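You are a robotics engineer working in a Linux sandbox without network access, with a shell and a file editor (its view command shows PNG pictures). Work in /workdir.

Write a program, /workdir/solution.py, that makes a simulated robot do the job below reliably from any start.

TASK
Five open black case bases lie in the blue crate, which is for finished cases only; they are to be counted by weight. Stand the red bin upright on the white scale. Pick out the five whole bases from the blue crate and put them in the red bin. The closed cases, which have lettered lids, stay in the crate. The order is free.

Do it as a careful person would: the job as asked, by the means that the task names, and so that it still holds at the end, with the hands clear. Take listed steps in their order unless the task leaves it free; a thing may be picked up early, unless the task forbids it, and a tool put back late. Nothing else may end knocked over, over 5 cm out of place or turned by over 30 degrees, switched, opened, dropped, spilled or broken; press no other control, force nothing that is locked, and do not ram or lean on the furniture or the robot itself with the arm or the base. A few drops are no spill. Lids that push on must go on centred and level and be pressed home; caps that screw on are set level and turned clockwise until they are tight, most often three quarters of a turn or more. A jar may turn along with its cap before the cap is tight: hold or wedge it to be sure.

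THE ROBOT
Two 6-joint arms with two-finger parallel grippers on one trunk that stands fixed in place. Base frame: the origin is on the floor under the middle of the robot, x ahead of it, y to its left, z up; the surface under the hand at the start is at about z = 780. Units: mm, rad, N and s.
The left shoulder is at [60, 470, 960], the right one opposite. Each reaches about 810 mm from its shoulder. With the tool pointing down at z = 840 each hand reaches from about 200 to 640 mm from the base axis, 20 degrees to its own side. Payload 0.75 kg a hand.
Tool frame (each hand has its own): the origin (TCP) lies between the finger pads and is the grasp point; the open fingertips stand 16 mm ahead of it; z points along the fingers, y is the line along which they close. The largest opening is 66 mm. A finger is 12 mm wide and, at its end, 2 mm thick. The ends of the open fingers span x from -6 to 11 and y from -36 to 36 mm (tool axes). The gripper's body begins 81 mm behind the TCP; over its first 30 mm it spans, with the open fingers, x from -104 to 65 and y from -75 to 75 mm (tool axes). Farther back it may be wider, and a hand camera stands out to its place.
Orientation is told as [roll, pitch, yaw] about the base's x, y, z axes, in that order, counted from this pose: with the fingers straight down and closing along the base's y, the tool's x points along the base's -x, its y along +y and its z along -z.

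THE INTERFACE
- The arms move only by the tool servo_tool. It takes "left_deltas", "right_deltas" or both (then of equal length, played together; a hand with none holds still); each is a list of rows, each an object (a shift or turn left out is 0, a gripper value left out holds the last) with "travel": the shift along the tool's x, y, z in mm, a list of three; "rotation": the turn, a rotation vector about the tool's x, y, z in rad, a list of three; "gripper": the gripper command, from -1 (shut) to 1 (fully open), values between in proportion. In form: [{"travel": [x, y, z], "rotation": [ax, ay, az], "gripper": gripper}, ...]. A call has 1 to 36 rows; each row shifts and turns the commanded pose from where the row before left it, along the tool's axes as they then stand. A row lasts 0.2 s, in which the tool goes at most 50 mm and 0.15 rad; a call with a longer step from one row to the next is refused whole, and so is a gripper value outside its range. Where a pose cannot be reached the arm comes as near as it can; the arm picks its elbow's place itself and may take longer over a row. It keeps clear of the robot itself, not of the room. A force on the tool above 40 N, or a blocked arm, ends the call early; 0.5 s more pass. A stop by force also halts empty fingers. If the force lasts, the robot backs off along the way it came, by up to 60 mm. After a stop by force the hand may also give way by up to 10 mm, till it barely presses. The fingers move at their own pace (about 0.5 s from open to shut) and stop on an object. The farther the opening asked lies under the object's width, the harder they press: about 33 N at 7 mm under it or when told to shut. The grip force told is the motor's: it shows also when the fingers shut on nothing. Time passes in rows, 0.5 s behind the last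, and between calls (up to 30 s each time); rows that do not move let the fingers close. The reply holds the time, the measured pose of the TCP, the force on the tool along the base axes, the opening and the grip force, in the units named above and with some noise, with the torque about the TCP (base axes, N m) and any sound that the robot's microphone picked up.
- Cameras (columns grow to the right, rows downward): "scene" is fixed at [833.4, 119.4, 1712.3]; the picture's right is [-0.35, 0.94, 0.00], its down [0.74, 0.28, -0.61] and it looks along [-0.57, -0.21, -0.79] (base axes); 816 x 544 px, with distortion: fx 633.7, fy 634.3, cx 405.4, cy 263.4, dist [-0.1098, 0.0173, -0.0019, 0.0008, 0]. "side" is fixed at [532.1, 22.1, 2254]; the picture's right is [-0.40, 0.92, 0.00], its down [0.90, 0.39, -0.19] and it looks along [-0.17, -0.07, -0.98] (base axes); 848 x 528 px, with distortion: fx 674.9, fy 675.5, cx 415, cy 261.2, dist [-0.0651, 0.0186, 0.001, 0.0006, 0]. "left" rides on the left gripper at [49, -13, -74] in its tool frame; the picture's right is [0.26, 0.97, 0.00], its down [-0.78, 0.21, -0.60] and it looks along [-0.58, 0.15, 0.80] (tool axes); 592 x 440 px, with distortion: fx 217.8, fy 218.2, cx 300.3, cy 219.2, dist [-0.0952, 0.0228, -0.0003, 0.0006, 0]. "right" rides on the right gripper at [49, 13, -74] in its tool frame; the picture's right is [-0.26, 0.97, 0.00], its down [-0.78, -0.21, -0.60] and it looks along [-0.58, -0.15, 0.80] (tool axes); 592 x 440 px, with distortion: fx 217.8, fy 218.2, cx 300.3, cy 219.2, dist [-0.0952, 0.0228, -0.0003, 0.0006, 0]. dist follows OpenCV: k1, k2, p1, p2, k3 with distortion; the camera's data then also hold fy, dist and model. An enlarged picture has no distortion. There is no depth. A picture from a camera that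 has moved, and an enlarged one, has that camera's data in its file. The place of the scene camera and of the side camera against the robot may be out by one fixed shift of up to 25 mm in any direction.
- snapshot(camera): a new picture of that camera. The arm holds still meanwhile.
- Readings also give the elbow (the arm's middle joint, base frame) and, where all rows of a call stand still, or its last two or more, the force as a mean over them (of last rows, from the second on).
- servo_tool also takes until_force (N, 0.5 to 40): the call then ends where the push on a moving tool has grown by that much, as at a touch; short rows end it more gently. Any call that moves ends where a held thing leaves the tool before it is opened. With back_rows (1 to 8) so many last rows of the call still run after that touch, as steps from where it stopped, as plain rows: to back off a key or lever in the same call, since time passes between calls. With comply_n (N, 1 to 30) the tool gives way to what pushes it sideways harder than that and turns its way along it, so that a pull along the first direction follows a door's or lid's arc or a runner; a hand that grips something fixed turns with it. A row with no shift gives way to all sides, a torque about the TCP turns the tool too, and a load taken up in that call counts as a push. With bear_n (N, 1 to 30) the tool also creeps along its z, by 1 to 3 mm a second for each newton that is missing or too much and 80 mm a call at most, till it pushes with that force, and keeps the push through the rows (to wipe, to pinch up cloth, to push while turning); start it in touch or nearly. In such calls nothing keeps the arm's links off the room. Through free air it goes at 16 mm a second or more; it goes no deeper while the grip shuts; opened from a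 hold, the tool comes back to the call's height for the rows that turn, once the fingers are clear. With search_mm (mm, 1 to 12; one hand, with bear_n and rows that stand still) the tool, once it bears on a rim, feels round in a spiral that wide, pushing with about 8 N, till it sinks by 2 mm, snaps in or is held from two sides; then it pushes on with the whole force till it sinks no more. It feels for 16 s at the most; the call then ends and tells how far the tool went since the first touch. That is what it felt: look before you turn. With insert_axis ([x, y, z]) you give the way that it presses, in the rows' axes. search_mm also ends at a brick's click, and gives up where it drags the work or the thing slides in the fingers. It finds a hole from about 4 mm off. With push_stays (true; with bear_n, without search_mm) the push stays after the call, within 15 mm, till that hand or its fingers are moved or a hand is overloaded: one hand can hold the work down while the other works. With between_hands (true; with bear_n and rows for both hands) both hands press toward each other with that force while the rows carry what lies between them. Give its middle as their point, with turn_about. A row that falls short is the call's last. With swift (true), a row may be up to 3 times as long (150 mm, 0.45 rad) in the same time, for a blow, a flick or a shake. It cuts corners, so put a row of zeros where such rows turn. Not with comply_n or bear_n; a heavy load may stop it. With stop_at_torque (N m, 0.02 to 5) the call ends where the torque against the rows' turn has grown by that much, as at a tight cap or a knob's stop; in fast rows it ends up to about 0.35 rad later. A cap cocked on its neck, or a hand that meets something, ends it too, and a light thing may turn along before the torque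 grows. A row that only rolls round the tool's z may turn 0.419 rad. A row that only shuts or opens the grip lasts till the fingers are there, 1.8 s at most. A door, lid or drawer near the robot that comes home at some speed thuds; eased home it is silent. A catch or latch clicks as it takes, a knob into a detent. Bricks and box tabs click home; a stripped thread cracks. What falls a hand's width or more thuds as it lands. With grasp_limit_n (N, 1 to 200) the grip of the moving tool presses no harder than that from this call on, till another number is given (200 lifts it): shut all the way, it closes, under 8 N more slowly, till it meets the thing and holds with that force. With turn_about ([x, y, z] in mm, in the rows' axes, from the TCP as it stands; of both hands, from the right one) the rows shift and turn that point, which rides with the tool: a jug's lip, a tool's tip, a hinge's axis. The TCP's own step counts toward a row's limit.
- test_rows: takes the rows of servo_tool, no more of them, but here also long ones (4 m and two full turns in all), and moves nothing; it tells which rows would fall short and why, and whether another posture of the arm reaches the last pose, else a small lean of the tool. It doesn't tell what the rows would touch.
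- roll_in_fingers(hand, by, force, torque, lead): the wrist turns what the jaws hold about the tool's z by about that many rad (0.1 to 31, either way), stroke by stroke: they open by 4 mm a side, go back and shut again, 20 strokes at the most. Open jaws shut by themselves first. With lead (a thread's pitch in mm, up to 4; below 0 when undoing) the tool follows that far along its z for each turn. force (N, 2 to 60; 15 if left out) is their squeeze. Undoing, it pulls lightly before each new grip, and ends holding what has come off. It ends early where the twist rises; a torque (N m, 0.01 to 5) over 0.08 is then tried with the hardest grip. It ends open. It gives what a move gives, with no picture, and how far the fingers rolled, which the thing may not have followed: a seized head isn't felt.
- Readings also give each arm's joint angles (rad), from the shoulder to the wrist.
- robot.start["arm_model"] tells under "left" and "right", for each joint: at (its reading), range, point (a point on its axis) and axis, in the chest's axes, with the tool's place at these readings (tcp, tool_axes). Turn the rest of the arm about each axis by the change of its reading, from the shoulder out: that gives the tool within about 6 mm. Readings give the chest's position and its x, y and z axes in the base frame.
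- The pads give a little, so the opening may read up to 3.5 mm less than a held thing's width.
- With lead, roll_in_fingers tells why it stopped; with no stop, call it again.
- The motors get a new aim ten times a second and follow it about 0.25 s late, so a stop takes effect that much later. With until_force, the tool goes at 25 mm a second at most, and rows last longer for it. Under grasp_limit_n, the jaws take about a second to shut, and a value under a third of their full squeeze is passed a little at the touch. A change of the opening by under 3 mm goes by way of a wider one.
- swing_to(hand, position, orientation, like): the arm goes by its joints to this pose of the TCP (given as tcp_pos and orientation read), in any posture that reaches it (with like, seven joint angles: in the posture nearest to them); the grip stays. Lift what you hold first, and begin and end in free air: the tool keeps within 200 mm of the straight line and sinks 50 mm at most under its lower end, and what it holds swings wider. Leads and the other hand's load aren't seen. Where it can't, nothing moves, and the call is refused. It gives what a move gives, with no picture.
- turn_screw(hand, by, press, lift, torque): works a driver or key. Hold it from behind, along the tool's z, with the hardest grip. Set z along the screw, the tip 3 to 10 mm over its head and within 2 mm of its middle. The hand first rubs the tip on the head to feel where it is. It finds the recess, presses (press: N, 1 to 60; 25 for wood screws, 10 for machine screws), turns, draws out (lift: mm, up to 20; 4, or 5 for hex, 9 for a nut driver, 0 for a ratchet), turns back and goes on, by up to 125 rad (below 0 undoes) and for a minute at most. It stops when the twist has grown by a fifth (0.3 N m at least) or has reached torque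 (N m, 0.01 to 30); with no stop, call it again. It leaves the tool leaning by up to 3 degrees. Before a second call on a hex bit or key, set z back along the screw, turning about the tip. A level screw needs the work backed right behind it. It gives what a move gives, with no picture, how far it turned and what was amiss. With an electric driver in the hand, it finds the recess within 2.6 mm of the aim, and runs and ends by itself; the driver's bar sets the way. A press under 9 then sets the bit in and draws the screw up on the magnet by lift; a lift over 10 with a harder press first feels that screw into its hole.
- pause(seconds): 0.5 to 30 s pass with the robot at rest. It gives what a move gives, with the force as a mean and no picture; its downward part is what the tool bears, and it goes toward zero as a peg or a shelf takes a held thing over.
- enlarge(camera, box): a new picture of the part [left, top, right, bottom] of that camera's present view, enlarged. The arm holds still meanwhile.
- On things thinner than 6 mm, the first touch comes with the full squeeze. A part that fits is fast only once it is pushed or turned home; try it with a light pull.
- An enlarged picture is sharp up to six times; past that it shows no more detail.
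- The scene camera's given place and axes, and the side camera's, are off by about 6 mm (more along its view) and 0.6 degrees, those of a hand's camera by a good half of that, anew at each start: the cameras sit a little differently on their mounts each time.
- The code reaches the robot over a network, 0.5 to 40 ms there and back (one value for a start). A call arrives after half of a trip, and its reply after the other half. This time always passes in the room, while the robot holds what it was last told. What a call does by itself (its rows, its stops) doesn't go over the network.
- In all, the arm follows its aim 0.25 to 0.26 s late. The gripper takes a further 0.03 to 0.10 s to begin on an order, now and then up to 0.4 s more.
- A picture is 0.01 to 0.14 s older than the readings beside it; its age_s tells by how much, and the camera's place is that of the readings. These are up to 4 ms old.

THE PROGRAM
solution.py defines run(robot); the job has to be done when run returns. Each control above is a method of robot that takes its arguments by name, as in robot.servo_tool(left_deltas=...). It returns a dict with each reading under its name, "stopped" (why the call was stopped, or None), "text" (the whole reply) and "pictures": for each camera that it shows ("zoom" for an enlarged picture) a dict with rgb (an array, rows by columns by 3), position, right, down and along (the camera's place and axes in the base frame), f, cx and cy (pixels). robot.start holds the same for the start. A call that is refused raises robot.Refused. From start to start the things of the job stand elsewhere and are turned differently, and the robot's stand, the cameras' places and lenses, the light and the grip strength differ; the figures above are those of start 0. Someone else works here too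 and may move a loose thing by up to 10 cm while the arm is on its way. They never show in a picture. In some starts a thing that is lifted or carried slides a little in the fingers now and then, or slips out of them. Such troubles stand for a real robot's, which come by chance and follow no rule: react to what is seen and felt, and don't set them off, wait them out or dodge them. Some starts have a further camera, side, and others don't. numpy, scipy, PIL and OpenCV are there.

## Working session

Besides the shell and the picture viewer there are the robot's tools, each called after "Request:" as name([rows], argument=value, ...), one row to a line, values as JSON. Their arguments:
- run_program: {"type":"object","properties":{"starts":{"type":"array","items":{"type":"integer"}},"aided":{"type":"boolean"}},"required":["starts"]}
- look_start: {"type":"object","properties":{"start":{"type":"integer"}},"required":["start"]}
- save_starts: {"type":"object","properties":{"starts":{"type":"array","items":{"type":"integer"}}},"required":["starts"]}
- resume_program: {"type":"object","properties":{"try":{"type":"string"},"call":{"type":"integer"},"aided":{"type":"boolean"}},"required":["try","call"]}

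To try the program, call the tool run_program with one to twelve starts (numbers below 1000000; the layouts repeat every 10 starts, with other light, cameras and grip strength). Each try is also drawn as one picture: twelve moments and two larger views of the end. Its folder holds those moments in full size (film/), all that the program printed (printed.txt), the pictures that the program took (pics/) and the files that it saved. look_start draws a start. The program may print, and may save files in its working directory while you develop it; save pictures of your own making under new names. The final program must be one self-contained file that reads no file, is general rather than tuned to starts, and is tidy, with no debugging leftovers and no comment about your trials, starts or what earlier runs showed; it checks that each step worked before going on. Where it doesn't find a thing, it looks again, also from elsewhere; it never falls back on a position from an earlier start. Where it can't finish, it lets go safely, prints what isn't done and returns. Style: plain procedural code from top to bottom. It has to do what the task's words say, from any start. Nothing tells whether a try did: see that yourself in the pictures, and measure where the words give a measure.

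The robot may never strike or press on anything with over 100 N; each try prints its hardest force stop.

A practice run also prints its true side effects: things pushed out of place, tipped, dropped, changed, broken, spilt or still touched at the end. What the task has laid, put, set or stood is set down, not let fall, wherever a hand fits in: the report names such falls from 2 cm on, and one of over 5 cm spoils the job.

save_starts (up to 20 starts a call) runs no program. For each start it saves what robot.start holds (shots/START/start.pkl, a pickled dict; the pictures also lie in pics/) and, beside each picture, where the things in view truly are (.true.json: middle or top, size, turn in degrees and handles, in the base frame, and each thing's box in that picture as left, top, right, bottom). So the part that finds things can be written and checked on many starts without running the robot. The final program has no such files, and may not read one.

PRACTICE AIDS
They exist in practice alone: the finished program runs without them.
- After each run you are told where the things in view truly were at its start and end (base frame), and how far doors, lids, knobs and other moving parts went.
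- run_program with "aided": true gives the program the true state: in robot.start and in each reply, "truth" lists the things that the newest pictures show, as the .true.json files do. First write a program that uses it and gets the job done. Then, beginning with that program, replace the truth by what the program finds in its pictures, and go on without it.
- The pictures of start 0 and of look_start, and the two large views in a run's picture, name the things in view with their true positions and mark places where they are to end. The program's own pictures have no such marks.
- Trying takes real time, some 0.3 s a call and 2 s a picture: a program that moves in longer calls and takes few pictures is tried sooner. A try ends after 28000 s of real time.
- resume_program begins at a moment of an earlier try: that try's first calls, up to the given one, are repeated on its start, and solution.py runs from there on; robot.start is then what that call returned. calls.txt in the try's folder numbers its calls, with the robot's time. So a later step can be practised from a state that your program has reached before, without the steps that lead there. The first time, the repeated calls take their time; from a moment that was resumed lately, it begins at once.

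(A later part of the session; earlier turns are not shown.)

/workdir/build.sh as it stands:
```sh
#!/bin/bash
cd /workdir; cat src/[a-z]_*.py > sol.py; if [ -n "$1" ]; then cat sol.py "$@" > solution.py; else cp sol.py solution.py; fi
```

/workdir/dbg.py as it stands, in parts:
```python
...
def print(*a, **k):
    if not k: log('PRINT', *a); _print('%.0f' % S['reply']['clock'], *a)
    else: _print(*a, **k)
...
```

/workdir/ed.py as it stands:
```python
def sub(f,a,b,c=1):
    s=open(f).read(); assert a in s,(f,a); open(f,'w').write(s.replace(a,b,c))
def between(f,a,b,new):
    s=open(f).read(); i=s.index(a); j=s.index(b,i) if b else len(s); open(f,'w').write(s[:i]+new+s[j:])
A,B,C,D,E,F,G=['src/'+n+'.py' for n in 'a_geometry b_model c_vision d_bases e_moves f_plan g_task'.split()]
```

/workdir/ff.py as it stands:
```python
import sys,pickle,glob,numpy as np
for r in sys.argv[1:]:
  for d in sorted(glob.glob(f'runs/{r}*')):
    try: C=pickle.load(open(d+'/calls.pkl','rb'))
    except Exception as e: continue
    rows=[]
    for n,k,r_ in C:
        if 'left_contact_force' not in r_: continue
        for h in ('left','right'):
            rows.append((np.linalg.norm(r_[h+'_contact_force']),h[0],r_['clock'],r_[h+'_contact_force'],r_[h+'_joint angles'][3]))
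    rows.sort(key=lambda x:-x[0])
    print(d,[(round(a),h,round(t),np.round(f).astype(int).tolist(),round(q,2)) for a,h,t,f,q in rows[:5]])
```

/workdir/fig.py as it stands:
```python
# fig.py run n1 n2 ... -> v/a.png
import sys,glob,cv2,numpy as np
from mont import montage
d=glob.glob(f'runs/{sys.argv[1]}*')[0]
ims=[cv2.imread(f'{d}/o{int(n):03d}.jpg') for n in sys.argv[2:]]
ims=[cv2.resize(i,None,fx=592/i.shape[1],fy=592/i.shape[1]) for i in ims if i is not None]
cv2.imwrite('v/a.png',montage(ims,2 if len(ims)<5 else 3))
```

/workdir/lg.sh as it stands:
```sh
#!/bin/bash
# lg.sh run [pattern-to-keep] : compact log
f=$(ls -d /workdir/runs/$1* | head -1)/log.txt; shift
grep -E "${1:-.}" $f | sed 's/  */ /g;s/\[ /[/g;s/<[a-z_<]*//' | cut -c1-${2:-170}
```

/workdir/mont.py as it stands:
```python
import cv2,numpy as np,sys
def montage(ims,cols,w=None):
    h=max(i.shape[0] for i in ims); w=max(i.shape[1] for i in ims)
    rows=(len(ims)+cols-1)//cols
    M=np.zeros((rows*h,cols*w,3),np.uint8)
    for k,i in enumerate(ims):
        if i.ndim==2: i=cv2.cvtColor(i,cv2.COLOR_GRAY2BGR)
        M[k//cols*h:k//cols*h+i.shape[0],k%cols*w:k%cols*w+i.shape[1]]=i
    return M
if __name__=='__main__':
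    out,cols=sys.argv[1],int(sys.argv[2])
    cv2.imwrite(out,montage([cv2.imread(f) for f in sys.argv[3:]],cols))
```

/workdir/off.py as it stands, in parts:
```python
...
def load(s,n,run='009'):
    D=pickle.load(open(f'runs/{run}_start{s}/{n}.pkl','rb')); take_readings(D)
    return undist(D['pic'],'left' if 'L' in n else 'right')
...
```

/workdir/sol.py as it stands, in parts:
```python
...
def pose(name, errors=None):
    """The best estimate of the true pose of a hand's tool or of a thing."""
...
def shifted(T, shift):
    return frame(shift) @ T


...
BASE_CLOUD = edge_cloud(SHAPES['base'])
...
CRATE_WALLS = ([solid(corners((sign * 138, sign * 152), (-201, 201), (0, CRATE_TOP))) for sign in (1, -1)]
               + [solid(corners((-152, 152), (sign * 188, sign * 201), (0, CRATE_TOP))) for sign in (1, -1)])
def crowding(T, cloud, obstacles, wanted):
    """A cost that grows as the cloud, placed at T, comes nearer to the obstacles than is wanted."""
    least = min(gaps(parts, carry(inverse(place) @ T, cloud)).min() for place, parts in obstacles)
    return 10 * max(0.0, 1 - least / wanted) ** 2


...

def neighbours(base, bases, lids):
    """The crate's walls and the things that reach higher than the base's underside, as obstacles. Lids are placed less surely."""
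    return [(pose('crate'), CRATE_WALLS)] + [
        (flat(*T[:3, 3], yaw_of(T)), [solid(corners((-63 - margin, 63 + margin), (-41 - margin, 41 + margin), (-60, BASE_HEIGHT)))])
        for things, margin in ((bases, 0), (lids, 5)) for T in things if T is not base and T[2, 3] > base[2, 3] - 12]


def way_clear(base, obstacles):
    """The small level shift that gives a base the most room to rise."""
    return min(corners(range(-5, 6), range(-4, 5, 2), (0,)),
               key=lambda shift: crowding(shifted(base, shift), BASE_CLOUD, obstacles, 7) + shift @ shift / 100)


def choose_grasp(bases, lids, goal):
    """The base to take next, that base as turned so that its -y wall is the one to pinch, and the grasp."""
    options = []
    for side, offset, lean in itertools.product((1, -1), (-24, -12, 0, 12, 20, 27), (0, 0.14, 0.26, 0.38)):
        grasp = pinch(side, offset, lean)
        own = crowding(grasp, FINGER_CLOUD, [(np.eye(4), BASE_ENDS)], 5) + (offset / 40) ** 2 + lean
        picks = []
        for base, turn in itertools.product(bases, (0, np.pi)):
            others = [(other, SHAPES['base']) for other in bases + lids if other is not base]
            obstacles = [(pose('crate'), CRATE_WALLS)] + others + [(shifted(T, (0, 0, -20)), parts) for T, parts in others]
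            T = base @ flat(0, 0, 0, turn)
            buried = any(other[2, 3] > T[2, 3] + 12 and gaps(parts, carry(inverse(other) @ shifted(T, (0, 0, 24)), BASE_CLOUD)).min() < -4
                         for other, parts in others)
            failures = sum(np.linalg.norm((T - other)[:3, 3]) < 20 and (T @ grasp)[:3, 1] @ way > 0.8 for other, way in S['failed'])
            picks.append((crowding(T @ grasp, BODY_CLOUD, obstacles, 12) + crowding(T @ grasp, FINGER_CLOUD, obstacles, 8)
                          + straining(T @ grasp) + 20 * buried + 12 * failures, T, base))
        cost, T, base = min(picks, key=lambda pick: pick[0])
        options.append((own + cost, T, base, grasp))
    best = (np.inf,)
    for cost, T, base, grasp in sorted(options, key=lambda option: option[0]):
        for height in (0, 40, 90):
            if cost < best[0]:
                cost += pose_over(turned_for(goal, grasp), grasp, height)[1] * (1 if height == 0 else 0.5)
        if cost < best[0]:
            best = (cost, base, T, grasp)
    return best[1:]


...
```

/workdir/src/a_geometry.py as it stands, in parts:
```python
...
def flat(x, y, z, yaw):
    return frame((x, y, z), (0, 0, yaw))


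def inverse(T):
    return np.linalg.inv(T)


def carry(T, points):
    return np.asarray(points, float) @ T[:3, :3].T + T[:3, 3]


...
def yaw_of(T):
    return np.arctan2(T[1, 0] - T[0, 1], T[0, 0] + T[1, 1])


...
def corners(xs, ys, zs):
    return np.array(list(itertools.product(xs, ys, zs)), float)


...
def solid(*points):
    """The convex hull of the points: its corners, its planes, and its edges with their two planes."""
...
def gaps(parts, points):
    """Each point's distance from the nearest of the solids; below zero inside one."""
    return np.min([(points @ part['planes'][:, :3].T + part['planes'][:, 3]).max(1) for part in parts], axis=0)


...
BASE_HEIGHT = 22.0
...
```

```bash
cd /workdir && for s in 12 15 16 17; do echo == $s; ./lg.sh 015_start$s 'found|SOUND|clear| NO ' 120 | cut -d' ' -f2- | sed 's/found //'; done; python3 ff.py 015
```

```text
== 12
39 pic 8 right sight | crate 284/318 d[-41.5 21.7 3.7 1.6 1.1 2.3] | scale 165/165 d[-29.3 21.7 -4.6 1.6 1.1 2.2] | bin
48 pic 10 right survey_scale | crate NO 13/14 | scale 180/180 d[-0.3 2.7 -3.3 0.7 0.1 -0.2] | bin 259/320 d[-2.2 -0.8 -
52 pic 13 side confirm | bin NO 2/286
62 pic 15 right sight | crate NO 0/0 | scale NO 0/26 | bin 102/102 d[1. -0.2 -0.7 -0.1 -0. -0.1] at[344. -315.9 780.4 -
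82 pic 20 side confirm | bin NO 84/374
86 pic 22 side confirm | bin NO 39/374
135 base [67.1 11.4 31.9 2.8 1. ] 1.76 p3 TE[-0. 0.3 -5.1] t0
135 base [62.2 -107.7 12.4 -0.2 2. ] 1.29 p2 TE[-2.6 1.9 0.4] t0
135 base [-61.9 -109.3 9.6 0.9 2. ] 1.26 p3 TE[2.8 0.5 -2.4] t0
135 base [-68.4 9.5 7.7 0.6 0.8] 1.15 p4 TE[1.7 0.4 -4.3] t0
135 base [-66.6 109.3 11.2 3.6 2.8] 1.07 p12 TE[1.5 0.8 -1.8] t1
135 lid [61.5 123.9 24.8 3. 13.7] 1.00 p87 TE[-3.9 110.9 -12.5] t0
170 base [67.9 11.7 34.3 2.8 0.8] 1.00 p8 TE[1.1 0.6 -2.7] t0
182 SOUND ['heard: pop']
182 clear [-1. 0. 0.]
251 base [66.6 -109.4 10. -0.1 1. ] 1.00 p8 TE[1.6 0.4 -2. ] t0
265 clear [3. 0. 0.]
284 pic 47 left check_hold | base NO 14/49
331 base [-70.4 10.3 8.8 0.6 1.6] 1.00 p5 TE[-0.7 1.3 -3.2] t0
345 clear [0. -2. 0.]
408 base [-69.3 109.2 10.6 3. 2.3] 1.00 p6 TE[-0.7 1.1 -3.4] t1
421 clear [-3. -2. 0.]
449 pic 64 left check_hold | base NO 32/51
449 pic 64 left check_hold | base NO 32/51
485 base [-64.5 -109.9 9.4 0.2 1.6] 1.00 p14 TE[0.8 -0.1 -2.6] t0
499 clear [0. 0. 0.]
== 15
40 pic 8 right sight | crate 264/269 d[-7.1 -8.3 -22.7 -1.4 2. -1.2] | scale 182/182 d[-14.6 -7.5 -14.2 -1.4 2. -1.2] |
49 pic 10 right survey_scale | crate NO 0/8 | scale 180/180 d[1.8 0.9 -1.6 0.7 -0.1 -0.2] | bin 250/255 d[0.9 0.4 -6.3 
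53 pic 13 side confirm | bin NO 76/398
64 pic 15 right sight | crate NO 0/0 | scale 64/64 d[2.8 3.3 3.4 0.4 -0.1 -0.1] | bin 218/261 d[0.2 -0.1 -0.1 -0.1 -0.5
78 pic 18 side confirm | bin NO 12/400
163 base [66.4 -110.6 7.9 0.4 0.9] 2.02 p2 TE[1.3 -0.6 -4.1] t0
163 base [-69.4 9.4 6.9 0.6 1.1] 1.90 p6 TE[0.6 0.2 -5.1] t0
163 base [67.1 11.1 33.1 3. 0.2] 1.77 p4 TE[0.1 0.1 -3.9] t0
163 base [-63.3 -111.7 5.8 0.4 0.9] 1.24 p3 TE[1.6 -1.6 -6.2] t0
163 base [-67.5 109.8 9.5 2.8 4.4] 1.20 p15 TE[0.1 1.1 -3.5] t1
163 lid [61.4 122.6 29.8 1.3 11.6] 0.94 p86 TE[-5.5 109.4 -7.4] t0
197 base [66.5 -109.7 10.6 0.1 0.7] 1.00 p9 TE[1.6 0.2 -1.4] t0
212 clear [3. 0. 0.]
214 SOUND ['heard: pop']
281 base [67.7 11.9 35.6 2.9 0.6] 1.00 p6 TE[0.7 0.8 -1.4] t0
294 clear [-1. 0. 0.]
358 base [-70.9 8.9 10.4 0.5 1.2] 1.00 p7 TE[-1.1 -0. -1.6] t0
372 clear [0. -2. 0.]
434 base [-69.4 108.4 11.5 3. 2.1] 1.00 p8 TE[-0.8 0.4 -2.5] t1
448 clear [-2. -4. 0.]
510 base [-64.7 -109.7 9.9 0.3 1.4] 1.00 p18 TE[0.6 0.2 -2.1] t0
524 clear [0. 0. 0.]
== 16
48 pic 10 right survey_scale | crate NO 0/5 | scale 172/172 d[3.3 2.2 1.1 0.6 -0.2 -0.1] | bin 303/325 d[-1.4 2.5 -1.8 
62 pic 15 right sight | crate NO 0/0 | scale 28/28 d[-2.7 -0.4 -1.5 -0.1 0.1 0.1] | bin 94/95 d[0.5 -0.3 -0.7 -0.1 -0.1
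140 base [61.9 -107.6 13.6 0.4 2.5] 1.56 p2 TE[-3.3 1.9 1.6] t0
140 base [-63. -109.3 10. 0.3 1.5] 1.46 p3 TE[1.8 0.4 -2. ] t0
140 base [-68.4 9.3 9.8 0.5 0.1] 1.14 p6 TE[1.6 0.3 -2.2] t0
140 base [-66.2 108.2 14. 3.3 2.2] 0.89 p12 TE[1.8 -0.2 1. ] t1
140 lid [61.1 122.7 26. 2.7 12.9] 0.84 p95 TE[-3.2 109.9 -11.2] t0
140 base [67.3 11. 33.9 2.9 1.6] 0.81 p4 TE[1.6 0. -3.1] t0
178 base [66.4 -110.1 11. 0. 1.4] 0.90 p8 TE[1.2 -0.2 -1. ] t0
196 clear [3. 0. 0.]
198 SOUND ['heard: pop']
269 base [-69.7 108.4 11.5 2.9 1.9] 1.00 p7 TE[-1.1 0.4 -2.5] t1
284 clear [-2. -4. 0.]
352 base [66.1 11.1 35.3 2.8 1.3] 1.00 p5 TE[-0. -0.1 -1.7] t0
367 clear [0. 0. 0.]
437 base [-63.8 -108.3 11.5 0.2 1.5] 1.00 p16 TE[1.4 1.5 -0.5] t0
448 pic 61 left grip_base | base NO 28/122
500 base [-68.5 9.5 9.8 0.5 0.1] 1.52 p5 TE[1.5 0.5 -2.2] t0
500 base [30.2 -93.3 11.6 0.6 3. ] 1.43 p1 TE[0.8 1.4 -0.4] t0
500 lid [52.3 22.4 24. 1.7 10.1] 1.00 p45 TE[22.9 115.6 11.9] t0
500 lid [61.2 123.1 27.1 3.7 13.1] 0.91 p99 TE[132.8 112.1 14.8] t0
535 base [29.7 -94.4 10. -0.1 1. ] 1.00 p14 TE[0.8 0.5 -2. ] t0
550 clear [0. 0. 0.]
614 base [-69.2 10.9 10.4 0.5 1.3] 1.00 p11 TE[1. 1.8 -1.6] t0
629 clear [-5. -4. 0.]
== 17
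39 pic 8 right sight | crate 295/298 d[5. -16.4 -26.8 -3.5 -3. 1. ] | scale 182/182 d[9.5 -16.7 -10.5 -3.5 -3. 1. ] | b
48 pic 10 right survey_scale | crate NO 0/8 | scale 174/180 d[1.5 -0.9 -2.2 0.1 -0. 0.1] | bin 281/311 d[-2.4 -0.7 -3.1
92 pic 22 side confirm | bin NO 78/410
155 base [63.7 -108.7 10.7 0.9 2.3] 1.41 p2 TE[-1.7 1. -1.3] t0
155 base [-63. -108.8 10.5 0.3 1.5] 1.33 p3 TE[1.9 1. -1.5] t0
155 base [-68.5 9.3 9.5 0.6 0.4] 1.32 p4 TE[1.6 0.3 -2.5] t0
155 base [65.2 11.1 33.5 3. 1.1] 1.15 p3 TE[-1. 0.1 -3.5] t0
155 base [-66.6 108.3 13.8 3.6 2.4] 1.05 p11 TE[1.5 -0.2 0.8] t1
155 lid [61. 123.4 25. 3.1 12.8] 0.94 p82 TE[-3.4 110.6 -12.2] t0
192 base [65.4 -109.9 9.8 0.1 1.1] 0.69 p8 TE[0.2 -0. -2.2] t0
210 SOUND ['heard: pop']
211 clear [4. 0. 0.]
287 base [67.9 11.4 34.8 3. 1. ] 1.00 p8 TE[0.9 0.3 -2.2] t0
301 clear [-2. 0. 0.]
367 base [-68.8 108.2 11.4 3.1 2. ] 1.00 p8 TE[-0.1 0.3 -2.6] t1
381 clear [-3. -2. 0.]
450 base [-70.5 9.7 10.1 0.7 0.9] 1.00 p7 TE[-0.6 0.7 -1.9] t0
465 clear [-1. -2. 0.]
528 base [-63.9 -108.6 10.5 0.3 1.5] 1.00 p17 TE[1.3 1.2 -1.5] t0
542 clear [0. 0. 0.]
583 base [-85.7 -282.7 108. -90.2 0.4] 0.70 p4 TE[0.4 1.3 -4. ] t0
runs/015_start12 [(33, 'l', 301, [-12, 30, 0], 0.76), (31, 'l', 304, [12, -29, 0], 0.87), (31, 'l', 204, [11, -29, 6], 0.92), (31, 'l', 381, [13, -28, 1], 0.89), (31, 'l', 442, [12, -28, 6], 0.89)]
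runs/015_start15 [(32, 'l', 316, [11, -30, 6], 0.91), (31, 'l', 233, [13, -28, 6], 0.9), (30, 'l', 414, [12, -27, 7], 0.91), (30, 'l', 193, [-21, 19, -9], 0.84), (30, 'l', 397, [-12, 26, -7], 0.9)]
runs/015_start16 [(33, 'l', 235, [15, -30, -2], 0.85), (32, 'l', 650, [14, -28, 4], 0.92), (32, 'l', 402, [13, -29, -1], 0.94), (32, 'l', 232, [-14, 28, 0], 0.76), (31, 'l', 321, [11, -29, 0], 0.88)]
runs/015_start17 [(37, 'l', 249, [17, -33, -2], 0.86), (36, 'l', 337, [16, -32, -1], 0.91), (35, 'l', 498, [15, -31, 2], 0.89), (34, 'l', 251, [15, -31, 1], 0.91), (34, 'l', 244, [-14, 31, -1], 0.78)]
```

```bash
cd /workdir && cat > p3.py <<'E'
from ed import *
sub(E,"< 0.95:","< 1.15:")
between(F,"def neighbours","def choose_grasp",'''def neighbours(base, bases, lids):
    """The things that reach higher than the base's underside, as obstacles. The lids' places are less sure."""
    return [(flat(*T[:3, 3], yaw_of(T)), [solid(corners((-63 - margin, 63 + margin), (-41 - margin, 41 + margin), (-60, BASE_HEIGHT)))])
            for things, margin in ((bases, 0), (lids, 5)) for T in things if T is not base and T[2, 3] > base[2, 3] - 12]


def way_clear(base, obstacles):
    """The small level shift that gives a base the most room to rise between the crate's walls and the obstacles."""
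    def cost(shift):
        T = shifted(base, shift)
        return 8 * crowding(T, BASE_CLOUD, [(pose('crate'), CRATE_WALLS)], 6) + crowding(T, BASE_CLOUD, obstacles, 7) + shift @ shift / 100
    return min(corners(range(-4, 5), range(-4, 5, 2), (0,)), key=cost)


''')
sub(F,"    least = min(gaps(parts, carry(inverse(place) @ T, cloud)).min() for place, parts in obstacles)","    least = min([wanted] + [gaps(parts, carry(inverse(place) @ T, cloud)).min() for place, parts in obstacles])")
sub(F,"    return 10 * max(0.0, 1 - least / wanted) ** 2","    return 10 * (1 - least / wanted) ** 2")
E
python3 p3.py && ./build.sh dbg.py && python3 -c "import sol"
```

```text
(no output)
```

Request:
run_program(starts=[18,19,20,21,23,24], aided=true)

```text
start 18: the program ran to its end; ended at 721 s after 366 calls; force stops 0; side effects: case base was let fall 4 cm into its place; picture: runs/016_start18/film.png
truly, at the start (base frame, mm): parts bin middle [361.0, -410.0, 842.0], turned 91.0 degrees; scale pan top [370.0, -92.0, 798.0], turned 0.0 degrees; case base middle [475.0, 90.0, 803.0], turned 0.0 degrees; case base middle [340.0, 209.0, 803.0], turned 0.0 degrees; case base middle [345.0, 90.0, 803.0], turned 0.0 degrees; case base middle [476.0, 211.0, 828.0], turned 3.0 degrees; case base middle [342.0, 308.0, 804.0], turned 3.0 degrees; finished case crate middle [410.0, 200.0, 865.0], turned -90.0 degrees; scale middle [370.0, -110.0, 789.0], turned 0.0 degrees; scale tare button middle [425.0, -196.0, 799.0], slid to -0.0 (shut 0.0, open 2.0); ribbed case lid middle [466.0, 221.0, 806.0], turned 2.0 degrees; card case middle [466.0, 221.0, 803.0], turned 2.0 degrees; ribbed case lid middle [466.0, 314.0, 831.0], turned 1.0 degrees; card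 case middle [466.0, 314.0, 829.0], turned 1.0 degrees; ribbed case lid middle [467.0, 315.0, 806.0], turned -1.0 degrees; card case middle [467.0, 315.0, 804.0], turned -1.0 degrees
truly, at the end (base frame, mm): parts bin middle [352.0, -86.0, 860.0], turned -89.0 degrees; scale pan top [370.0, -92.0, 798.0], turned 0.0 degrees; case base middle [316.0, -87.0, 813.0], turned 89.0 degrees; case base middle [335.0, -88.0, 903.0], turned 97.0 degrees; case base middle [320.0, -88.0, 881.0], turned 90.0 degrees; case base middle [318.0, -86.0, 836.0], turned -90.0 degrees; case base middle [317.0, -88.0, 858.0], turned -90.0 degrees; finished case crate middle [410.0, 200.0, 865.0], turned -90.0 degrees; ribbed case lid middle [479.0, 314.0, 832.0], turned 2.0 degrees; card case middle [479.0, 314.0, 829.0], turned 2.0 degrees; ribbed case lid middle [470.0, 314.0, 807.0], turned 1.0 degrees; parts bin middle [380.0, 550.0, 842.0], turned -87.0 degrees; card case middle [470.0, 314.0, 803.0], turned 1.0 degrees; scale tare button middle [425.0, -196.0, 799.0], slid to -0.0 (shut 0.0, open 2.0); ribbed case lid middle [467.0, 221.0, 806.0], turned 2.0 degrees; card case middle [467.0, 221.0, 803.0], turned 2.0 degrees
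truly, parts that move: scale tare button slides from 0 (shut) to 2 (open) mm: -0 at the start, -0 to -0 on the way, -0 at the end
567 STOP stopped in row 8 (left hand): the held thing left the tool; the commanded pose is now the measured one
567 Looking again, since the left arm stopped in row 8 (left hand): the held thing left the tool; the commanded pose is now the measured one
721 Done: the bin stands on the scale with the five bases in it.

start 19: the program ran to its end; ended at 560 s after 319 calls; force stops 0; side effects: none; picture: runs/016_start19/film.png
truly, at the start (base frame, mm): parts bin middle [322.0, -327.0, 842.0], turned 13.0 degrees; scale pan top [370.0, -42.0, 798.0], turned 0.0 degrees; case base middle [475.0, 140.0, 803.0], turned 0.0 degrees; case base middle [340.0, 259.0, 803.0], turned 0.0 degrees; case base middle [345.0, 140.0, 803.0], turned 0.0 degrees; case base middle [476.0, 261.0, 828.0], turned 3.0 degrees; case base middle [342.0, 358.0, 804.0], turned 3.0 degrees; finished case crate middle [410.0, 250.0, 865.0], turned -90.0 degrees; ribbed case lid middle [466.0, 271.0, 806.0], turned 2.0 degrees; ribbed case lid middle [466.0, 364.0, 831.0], turned 1.0 degrees; scale middle [370.0, -60.0, 789.0], turned 0.0 degrees; card case middle [466.0, 271.0, 803.0], turned 2.0 degrees; card case middle [466.0, 364.0, 829.0], turned 1.0 degrees; ribbed case lid middle [467.0, 365.0, 806.0], turned -1.0 degrees; scale tare button middle [425.0, -146.0, 799.0], slid to -0.0 (shut 0.0, open 2.0); card case middle [466.0, 365.0, 804.0], turned -1.0 degrees
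truly, at the end (base frame, mm): parts bin middle [369.0, -36.0, 860.0], turned -90.0 degrees; scale pan top [370.0, -42.0, 798.0], turned 0.0 degrees; case base middle [333.0, -31.0, 813.0], turned 89.0 degrees; case base middle [334.0, -38.0, 858.0], turned -90.0 degrees; case base middle [340.0, -33.0, 903.0], turned 90.0 degrees; case base middle [339.0, -35.0, 836.0], turned 90.0 degrees; case base middle [332.0, -38.0, 881.0], turned -90.0 degrees; finished case crate middle [410.0, 250.0, 865.0], turned -90.0 degrees; ribbed case lid middle [472.0, 363.0, 832.0], turned 2.0 degrees; card case middle [472.0, 363.0, 829.0], turned 2.0 degrees; ribbed case lid middle [467.0, 364.0, 807.0], turned 0.0 degrees; ribbed case lid middle [468.0, 271.0, 806.0], turned 2.0 degrees; card case middle [467.0, 364.0, 803.0], turned 0.0 degrees; card case middle [468.0, 271.0, 803.0], turned 2.0 degrees; scale tare button middle [425.0, -146.0, 799.0], slid to -0.0 (shut 0.0, open 2.0); parts bin middle [380.0, 600.0, 842.0], turned -87.0 degrees
truly, parts that move: scale tare button slides from 0 (shut) to 2 (open) mm: -0 at the start, -0 to -0 on the way, -0 at the end
560 Done: the bin stands on the scale with the five bases in it.

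start 20: the program ran to its end; ended at 576 s after 331 calls; force stops 0; side effects: none; picture: runs/016_start20/film.png
truly, at the start (base frame, mm): parts bin middle [359.0, -397.0, 842.0], turned -23.0 degrees; scale pan top [320.0, -92.0, 798.0], turned 0.0 degrees; case base middle [425.0, 90.0, 803.0], turned 0.0 degrees; case base middle [290.0, 209.0, 803.0], turned 0.0 degrees; case base middle [295.0, 90.0, 803.0], turned 0.0 degrees; case base middle [426.0, 211.0, 828.0], turned 3.0 degrees; case base middle [292.0, 308.0, 804.0], turned 3.0 degrees; finished case crate middle [360.0, 200.0, 865.0], turned -90.0 degrees; ribbed case lid middle [416.0, 221.0, 806.0], turned 2.0 degrees; card case middle [416.0, 221.0, 803.0], turned 2.0 degrees; scale middle [320.0, -110.0, 789.0], turned 0.0 degrees; ribbed case lid middle [416.0, 314.0, 831.0], turned 1.0 degrees; scale tare button middle [375.0, -196.0, 799.0], slid to -0.0 (shut 0.0, open 2.0); card case middle [416.0, 314.0, 829.0], turned 1.0 degrees; ribbed case lid middle [417.0, 315.0, 806.0], turned -1.0 degrees; card case middle [416.0, 315.0, 804.0], turned -1.0 degrees
truly, at the end (base frame, mm): parts bin middle [312.0, -90.0, 860.0], turned -90.0 degrees; scale pan top [320.0, -92.0, 798.0], turned 0.0 degrees; case base middle [273.0, -89.0, 813.0], turned 89.0 degrees; case base middle [274.0, -92.0, 881.0], turned -90.0 degrees; case base middle [274.0, -91.0, 903.0], turned 90.0 degrees; case base middle [275.0, -88.0, 836.0], turned 90.0 degrees; case base middle [276.0, -94.0, 858.0], turned -90.0 degrees; finished case crate middle [360.0, 200.0, 865.0], turned -90.0 degrees; ribbed case lid middle [416.0, 314.0, 832.0], turned 2.0 degrees; card case middle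 [416.0, 314.0, 829.0], turned 2.0 degrees; ribbed case lid middle [416.0, 315.0, 807.0], turned 0.0 degrees; card case middle [416.0, 315.0, 803.0], turned -1.0 degrees; ribbed case lid middle [417.0, 221.0, 806.0], turned 2.0 degrees; scale tare button middle [375.0, -196.0, 799.0], slid to -0.0 (shut 0.0, open 2.0); parts bin middle [330.0, 550.0, 842.0], turned -87.0 degrees; card case middle [417.0, 221.0, 803.0], turned 2.0 degrees
truly, parts that move: scale tare button slides from 0 (shut) to 2 (open) mm: -0 at the start, -0 to -0 on the way, -0 at the end
575 Done: the bin stands on the scale with the five bases in it.

start 21: the program ran to its end; ended at 615 s after 328 calls; force stops 0; side effects: none; picture: runs/016_start21/film.png
truly, at the start (base frame, mm): parts bin middle [334.0, -365.0, 842.0], turned 93.0 degrees; scale pan top [370.0, -42.0, 798.0], turned 0.0 degrees; case base middle [475.0, 140.0, 803.0], turned 0.0 degrees; case base middle [340.0, 259.0, 803.0], turned 0.0 degrees; case base middle [345.0, 140.0, 803.0], turned 0.0 degrees; case base middle [476.0, 261.0, 828.0], turned 3.0 degrees; case base middle [342.0, 358.0, 804.0], turned 3.0 degrees; finished case crate middle [410.0, 250.0, 865.0], turned -90.0 degrees; ribbed case lid middle [466.0, 271.0, 806.0], turned 2.0 degrees; ribbed case lid middle [466.0, 364.0, 831.0], turned 1.0 degrees; scale middle [370.0, -60.0, 789.0], turned 0.0 degrees; card case middle [466.0, 271.0, 803.0], turned 2.0 degrees; card case middle [466.0, 364.0, 829.0], turned 1.0 degrees; ribbed case lid middle [467.0, 365.0, 806.0], turned -1.0 degrees; scale tare button middle [425.0, -146.0, 799.0], slid to -0.0 (shut 0.0, open 2.0); card case middle [466.0, 365.0, 804.0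], turned -1.0 degrees
truly, at the end (base frame, mm): parts bin middle [368.0, -35.0, 860.0], turned -90.0 degrees; scale pan top [370.0, -42.0, 798.0], turned 0.0 degrees; case base middle [475.0, 140.0, 803.0], turned 0.0 degrees; case base middle [331.0, -39.0, 836.0], turned -90.0 degrees; case base middle [329.0, -38.0, 881.0], turned -91.0 degrees; case base middle [330.0, -34.0, 813.0], turned 89.0 degrees; case base middle [330.0, -37.0, 858.0], turned -90.0 degrees; finished case crate middle [410.0, 250.0, 865.0], turned -90.0 degrees; ribbed case lid middle [472.0, 362.0, 832.0], turned 3.0 degrees; card case middle [472.0, 362.0, 829.0], turned 3.0 degrees; ribbed case lid middle [468.0, 363.0, 807.0], turned 1.0 degrees; ribbed case lid middle [467.0, 271.0, 806.0], turned 2.0 degrees; card case middle [467.0, 363.0, 803.0], turned 1.0 degrees; card case middle [467.0, 271.0, 803.0], turned 2.0 degrees; scale tare button middle [425.0, -146.0, 799.0], slid to -0.0 (shut 0.0, open 2.0); parts bin middle [380.0, 600.0, 842.0], turned -87.0 degrees
truly, parts that move: scale tare button slides from 0 (shut) to 2 (open) mm: -0 at the start, -0 to -0 on the way, -0 at the end
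615 Not done: only 4 of the five bases are known to be in the bin.

start 23: the program ran to its end; ended at 604 s after 327 calls; force stops 0; side effects: none; picture: runs/016_start23/film.png
truly, at the start (base frame, mm): parts bin middle [372.0, -381.0, 842.0], turned -1.0 degrees; scale pan top [420.0, -92.0, 798.0], turned 0.0 degrees; case base middle [525.0, 90.0, 803.0], turned 0.0 degrees; case base middle [390.0, 209.0, 803.0], turned 0.0 degrees; case base middle [395.0, 90.0, 803.0], turned 0.0 degrees; case base middle [526.0, 211.0, 828.0], turned 3.0 degrees; case base middle [392.0, 308.0, 804.0], turned 3.0 degrees; finished case crate middle [460.0, 200.0, 865.0], turned -90.0 degrees; scale middle [420.0, -110.0, 789.0], turned 0.0 degrees; scale tare button middle [475.0, -196.0, 799.0], slid to -0.0 (shut 0.0, open 2.0); ribbed case lid middle [516.0, 221.0, 806.0], turned 2.0 degrees; card case middle [516.0, 221.0, 803.0], turned 2.0 degrees; ribbed case lid middle [516.0, 314.0, 831.0], turned 1.0 degrees; card case middle [516.0, 314.0, 829.0], turned 1.0 degrees; ribbed case lid middle [517.0, 315.0, 806.0], turned -1.0 degrees; card case middle [517.0, 315.0, 804.0], turned -1.0 degrees
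truly, at the end (base frame, mm): parts bin middle [397.0, -87.0, 860.0], turned -90.0 degrees; scale pan top [420.0, -92.0, 798.0], turned 0.0 degrees; case base middle [361.0, -87.0, 903.0], turned -91.0 degrees; case base middle [362.0, -88.0, 858.0], turned -91.0 degrees; case base middle [358.0, -92.0, 881.0], turned 89.0 degrees; case base middle [362.0, -93.0, 813.0], turned -90.0 degrees; case base middle [362.0, -92.0, 836.0], turned -91.0 degrees; finished case crate middle [460.0, 200.0, 865.0], turned -90.0 degrees; ribbed case lid middle [524.0, 313.0, 832.0], turned 3.0 degrees; card case middle [524.0, 313.0, 829.0], turned 3.0 degrees; scale tare button middle [475.0, -196.0, 799.0], slid to -0.0 (shut 0.0, open 2.0); parts bin middle [430.0, 550.0, 842.0], turned -87.0 degrees; ribbed case lid middle [518.0, 313.0, 807.0], turned 1.0 degrees; card case middle [518.0, 313.0, 803.0], turned 1.0 degrees; scale middle [420.0, -110.0, 789.0], turned 0.0 degrees; ribbed case lid middle [518.0, 221.0, 806.0], turned 2.0 degrees
truly, parts that move: scale tare button slides from 0 (shut) to 2 (open) mm: -0 at the start, -0 to -0 on the way, -0 at the end
604 Done: the bin stands on the scale with the five bases in it.

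start 24: the program ran to its end; ended at 601 s after 322 calls; force stops 0; side effects: none; picture: runs/016_start24/film.png
truly, at the start (base frame, mm): parts bin middle [361.0, -402.0, 842.0], turned 12.0 degrees; scale pan top [370.0, -92.0, 798.0], turned 0.0 degrees; case base middle [475.0, 90.0, 803.0], turned 0.0 degrees; case base middle [340.0, 209.0, 803.0], turned 0.0 degrees; case base middle [345.0, 90.0, 803.0], turned 0.0 degrees; case base middle [476.0, 211.0, 828.0], turned 3.0 degrees; case base middle [342.0, 308.0, 804.0], turned 3.0 degrees; finished case crate middle [410.0, 200.0, 865.0], turned -90.0 degrees; scale middle [370.0, -110.0, 789.0], turned 0.0 degrees; ribbed case lid middle [466.0, 221.0, 806.0], turned 2.0 degrees; ribbed case lid middle [466.0, 314.0, 831.0], turned 1.0 degrees; card case middle [466.0, 221.0, 803.0], turned 2.0 degrees; scale tare button middle [425.0, -196.0, 799.0], slid to -0.0 (shut 0.0, open 2.0); card case middle [466.0, 314.0, 829.0], turned 1.0 degrees; ribbed case lid middle [467.0, 315.0, 806.0], turned -1.0 degrees; card case middle [466.0, 315.0, 804.0], turned -1.0 degrees
truly, at the end (base frame, mm): parts bin middle [351.0, -85.0, 860.0], turned -90.0 degrees; scale pan top [370.0, -92.0, 798.0], turned 0.0 degrees; case base middle [316.0, -85.0, 813.0], turned 89.0 degrees; case base middle [315.0, -83.0, 903.0], turned 90.0 degrees; case base middle [316.0, -86.0, 881.0], turned 89.0 degrees; case base middle [317.0, -85.0, 836.0], turned 89.0 degrees; case base middle [316.0, -88.0, 858.0], turned -91.0 degrees; finished case crate middle [410.0, 200.0, 865.0], turned -90.0 degrees; ribbed case lid middle [470.0, 314.0, 832.0], turned 1.0 degrees; card case middle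 [470.0, 314.0, 829.0], turned 1.0 degrees; ribbed case lid middle [467.0, 315.0, 807.0], turned -1.0 degrees; scale tare button middle [425.0, -196.0, 799.0], slid to -0.0 (shut 0.0, open 2.0); parts bin middle [380.0, 550.0, 842.0], turned -87.0 degrees; card case middle [467.0, 315.0, 803.0], turned -1.0 degrees; ribbed case lid middle [466.0, 221.0, 806.0], turned 2.0 degrees; card case middle [466.0, 221.0, 803.0], turned 2.0 degrees
truly, parts that move: scale tare button slides from 0 (shut) to 2 (open) mm: -0 at the start, -0 to -0 on the way, -0 at the end
600 Done: the bin stands on the scale with the five bases in it.
```

```bash
cd /workdir; ./lg.sh 016_start21 'found|find_bases' 120 | cut -d' ' -f2- | sed 's/found //'; echo; ./lg.sh 016_start18 '^ (5[2-7][0-9]) ' 165 | grep -v over; ./lg.sh 016_start18 'found|find_bases|fit_base' 120 | tail -12
```

```text
132 pics [30] find_bases look_into_bin 0
163 pics [32, 34, 36, 38] find_bases survey_crate 5
163 base [-62.6 -109.4 10.3 0.4 1.3] 1.73 p4 TE[2.2 0.4 -1.7] t0
163 base [-68.9 9.1 9.3 0.6 0.3] 1.62 p6 TE[1.2 0. -2.7] t0
163 base [65. 10.9 33.3 3. 0.2] 1.02 p3 TE[-1. -0.1 -3.7] t0
163 base [-68.6 109. 10.9 2.4 4.2] 0.93 p14 TE[-1.2 0.5 -2.2] t1
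163 lid [59.8 122.5 29.4 1.4 11.6] 0.83 p89 TE[-6. 109.3 -7.8] t0
200 pics [40] find_bases grip_base 1
200 base [67.8 10.8 35.1 3. 0.7] 1.00 p8 TE[1.9 -0.4 -1.9] t0
275 pics [48] find_bases grip_base 1
275 base [-70.9 9.2 9.8 0.7 1. ] 1.00 p7 TE[-1. 0.2 -2.2] t0
352 pics [56] find_bases grip_base 1
352 base [-69.9 107.5 11.6 3.2 1.8] 1.00 p8 TE[-1.2 -0.5 -2.4] t1
428 pics [64] find_bases grip_base 1
428 base [-65.3 -109.3 9.7 0.2 0.9] 1.00 p10 TE[-0.5 0.7 -2.3] t0
520 pics [72, 74, 76, 78] find_bases survey_crate 1
520 lid [67.2 123.2 27.1 5.5 13.3] 0.70 p92 TE[3.6 231. 14.8] t0
577 pics [80, 82, 84, 86] find_bases survey_crate 2
577 lid [57.7 120.6 29.5 3.2 9.3] 0.57 p50 TE[-6.9 228.9 17.4] t0
577 lid [54.8 21.6 20.5 2.1 4. ] 0.53 p49 TE[-10.9 131.2 8.5] t0

 527 mv l aim [328. 195. 995.] d252 err [-0.5 -0.9 0.7 -1. 0.3 0.4] F [11. -13. 3.] q3 1.68
 528 pic 71 left sight | crate 50/50 d[0.2 -0.6 0.6 -0.1 -0. -0. ]
 530 pics [72] find_bases grip_base 1
 530 found base [-70.1 9.7 10.2 0.7 1.1] 1.00 p15 TE[0.1 0.6 -1.8] t0
 533 open left 20.0 20.4 0.0
 535 mv l grip_base [341. 243. 995.] d50 err [1.4 -0.4 -0.1 -0.5 -0.2 0.1] F [-13. 8. -4.] q3 1.53
 537 mv l grip_base [341. 243. 894.] d101 err [0.5 -1.1 1.6 -0.3 0.3 0.3] F [2. -0. 6.] q3 1.72
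 539 mv l settle [341. 243. 846.] d50 err [-1.2 -1. -0.9 0.1 0.2 0.1] F [3. -1. 5.] q3 1.77
 540 pic 73 left grip_base | base 129/151 d[-0.3 0.4 0.3 0.7 1.5 -0.3] at[337.6 206.5 790.6 -179. 0.4] TE[-0.3 0.7 -1.9] t0
 542 mv l settle [340. 243. 834.] d10 err [-0.1 -0.2 -0.1 0.1 -0. -0.5] F [4. -1. 5.] q3 1.80
 544 mv l grip_base [340. 243. 813.] d21 err [-1.3 -0.5 -1. -0.1 0. -0.4] F [2. -3. 7.] q3 1.82
 545 mv l settle [340. 243. 813.] d2 err [-0.6 0.7 -0.7 -0.2 0.2 -0.1] F [-11. 6. 1.] q3 1.82
 545 clear [1. -2. 0.]
 546 open left 0 1.0 32.7
 547 mv l grip_base [341. 242. 815.] d3 err [-1.2 0.6 -1.7 0.1 0. 0. ] F [-12. 8. 1.] q3 1.81
 549 mv l grip_base [341. 242. 868.] d55 err [-0.7 0.4 -0.9 0.2 0.2 -0. ] F [-2. 0. -9.] q3 1.77
 550 pic 74 left check_hold | base 74/83 d[-0.6 0.5 0.1 -0.4 0.7 -0.1] at[338.2 205.1 844.6 -179.1 0.9] TE[-0.8 0.1 -1.9] t0
 553 mv l bring_base [354. 241. 1005.] d138 err [-1.1 -0.2 -1.6 0.1 0.1 -0.1] F [-1. -1. -9.] q3 1.47
 559 mv l bring_base [279. 84. 1005.] d173 err [0.6 0.3 1. 0.4 -0.2 -0.3] F [10. -14. 3.] q3 1.71
 562 mv l bring_base [279. -86. 995.] d171 err [1.6 1.6 -2.6 0.5 -0.7 0.2] F [-9. 22. -6.] q3 0.92
 563 pic 75 left check_hold | base 81/89 d[-0.4 -0.4 -4.7 0.1 -2.2 0.2] at[318.9 -87.3 966.4 -88.5 2.5] TE[0.4 1. 4.2] t2
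 563 pic 75 left bring_base | bin 86/147 d[-0.6 -0.8 -0.1 -0. 0.1 0. ] at[351.7 -87.9 797.9 -88.9 0. ] TE[-0.6 1. -1.3] t0
 565 mv l settle [279. -86. 1002.] d10 err [0. -0.4 -4.7 0.6 0.1 0.2] F [8. -18. -0.] q3 0.90
 567 PRINT STOP stopped in row 8 (left hand): the held thing left the tool; the commanded pose is now the measured one
 567 mv l settle [280. -88. 952.] d46 err [-0.3 -0.4 14.1 -1. -0.5 -0. ] F [-6. 11. -6.] q3 0.94
 567 PRINT Looking again, since the left arm stopped in row 8 (left hand): the held thing left the tool; the commanded pose is now the measured one
 569 open left 20.0 20.0 0.0
 570 mv l rise [280. -88. 995.] d28 err [1.1 -0.6 -3. 0.2 -0.2 0.5] F [0. -0. -8.] q3 0.86
 576 mv l aim [230. 330. 1100.] d435 err [-3.4 2.7 5. -1.9 -0.4 -0.1] F [8. -8. 7.] q3 1.89
 576 pic 76 scene confirm | crate 400/423 d[-0.5 1.2 -0.9 0. 0.1 -0.3]
 576 pic 77 side confirm | crate 468/486 d[3.8 -1.6 0.2 -0.1 -0.1 -0.1]
 576 pic 78 scene confirm | bin 247/413 d[2.7 2.4 0.2 -0. -0. -0.5] at[354. -90.4 798.1 -89.4 0. ] TE[2. -1.7 -0.6] t0
 576 pic 79 side confirm | bin 276/378 d[-0.4 -0.8 -0.7 0.1 -0. 0.2] at[353.3 -90.1 797.5 -89.1 0. ] TE[1.2 -1.3 -1.3] t0
 513 pic 70 fit_base look_into_bin [316.2 -89.9 866.8 -89.3 0.2] 0.77 TE[0.9 -0.8 -4.3] t0
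 530 pics [72] find_bases grip_base 1
 530 found base [-70.1 9.7 10.2 0.7 1.1] 1.00 p15 TE[0.1 0.6 -1.8] t0
 587 pic 81 fit_base look_into_bin None
 587 pics [81] find_bases look_into_bin 1
 587 found base [-76.4 -287. 112. -82.6 1.1] 0.74 p5 TE[-1.2 1. -0. ] t0
 625 pics [83, 85, 87, 89] find_bases survey_crate 2
 625 found lid [73.4 121.7 32.9 2.1 9.6] 0.89 p105 TE[165.1 405.9 -12.2] t0
 625 found lid [54.6 22.4 21.4 2.4 10. ] 0.60 p52 TE[146. 306.6 -23.7] t0
 684 pics [91, 93, 95, 97] find_bases survey_crate 2
 684 found lid [64. 123.2 29.8 2.8 10.2] 0.94 p53 TE[156.4 407.3 -15.4] t0
 684 found lid [55.6 21.9 20.4 1.9 3.4] 0.71 p58 TE[147.1 307.6 -24.6] t0
```

```bash
cd /workdir && cat tr.py; cat > sl.py <<'E'
# held base relative to the read tool, over time
import sys,pickle,glob,numpy as np
from scipy.spatial.transform import Rotation as R
C=pickle.load(open(glob.glob(f'runs/{sys.argv[1]}*')[0]+'/calls.pkl','rb')); t0,t1=map(float,sys.argv[2:4])
for n,k,r in C:
    if t0<=r.get('clock',-1)<=t1 and 'left_tcp_pos' in r:
        p=np.array(r['left_tcp_pos']); M=R.from_euler('xyz',r['left_orientation']).as_matrix()@np.diag([-1,1,-1])
        b=[t for t in r.get('truth',[]) if t['name']=='case base']
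        if not b: print(r['clock'],n,r['left_grip_width']); continue
        t=min(b,key=lambda t:np.linalg.norm(t['centre']-p))
        print(r['clock'],n,p.round(),r['left_grip_width'],r['left_grasp_force'],(M.T@(t['centre']-p)).round(1),t['centre'],t.get('yaw'),t.get('tilt'),r.get('heard'))
E
python3 sl.py 016_start18 544 570; python3 fig.py 016_start21 32 34 36 38 72 74
```

```text
# tr.py run name : true motion of things over time
import pickle,sys,glob,numpy as np
C=pickle.load(open(glob.glob(f'runs/{sys.argv[1]}*/calls.pkl')[0],'rb')); t0,t1=(float(v) for v in (sys.argv[3:5] or (0,1e9)))
seen=set()
for n,k,r in C:
    new=[(t['name'][:14],*t.get('centre',t.get('top')),t.get('yaw'),t.get('tilt')) for t in r.get('truth',[]) if sys.argv[2] in t['name'] and t.get('centre',t.get('top'))[0]<620 and -450<t.get('centre',t.get('top'))[1]<450]
    new=[x for x in new if x not in seen]; seen|=set(new)
    if new and t0<=r.get('clock',t0)<=t1: print(r.get('clock'),new)
544.6 servo_tool [342. 244. 809.] 20.4 0.1 [ 0.6 34.9  4.8] [341.0, 209.0, 803.0] 0.0 0 None
546.1 servo_tool [342. 244. 809.] 1.0 32.7 [ 0.  34.3  5.3] [341.0, 210.0, 803.0] 0.0 0 None
547.0 servo_tool [342. 242. 809.] 1.0 33.4 [-0.4 34.5  4.4] [340.0, 208.0, 804.0] 0.0 0 None
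549.0 servo_tool [343. 242. 863.] 1.0 33.4 [-0.7 34.4  4.7] [341.0, 208.0, 857.0] 0.0 0 None
550.4 pause [343. 242. 863.] 1.0 32.6 [-0.9 34.4  5.4] [341.0, 208.0, 857.0] 0.0 0 None
553.4 servo_tool [357. 239. 999.] 1.0 32.9 [-0.5 33.8 11.6] [354.0, 206.0, 986.0] 0.0 1 None
559.1 servo_tool [ 281.   80. 1006.] 1.0 32.9 [13.  36.1 20.3] [318.0, 85.0, 985.0] 90.0 2 None
561.5 servo_tool [278. -92. 994.] 1.0 33.1 [15.9 37.8 21. ] [317.0, -84.0, 971.0] 91.0 2 None
562.8 pause [278. -93. 994.] 1.0 32.5 [15.4 38.5 20.7] [318.0, -85.0, 972.0] 91.0 2 None
564.9 servo_tool [275. -94. 999.] 1.0 32.7 [15.7 38.  21.2] [315.0, -86.0, 977.0] 91.0 2 None
567.3 servo_tool [276. -96. 967.] 0.0 23.5 [29.9 55.3 61.1] [335.0, -88.0, 903.0] 97.0 0 None
568.8 servo_tool [276. -95. 968.] 20.0 0.0 [29.6 54.4 61.9] [335.0, -88.0, 903.0] 97.0 0 None
569.7 servo_tool [278. -96. 993.] 20.0 0.0 [39.8 50.9 85.2] [335.0, -88.0, 903.0] 97.0 0 None
```

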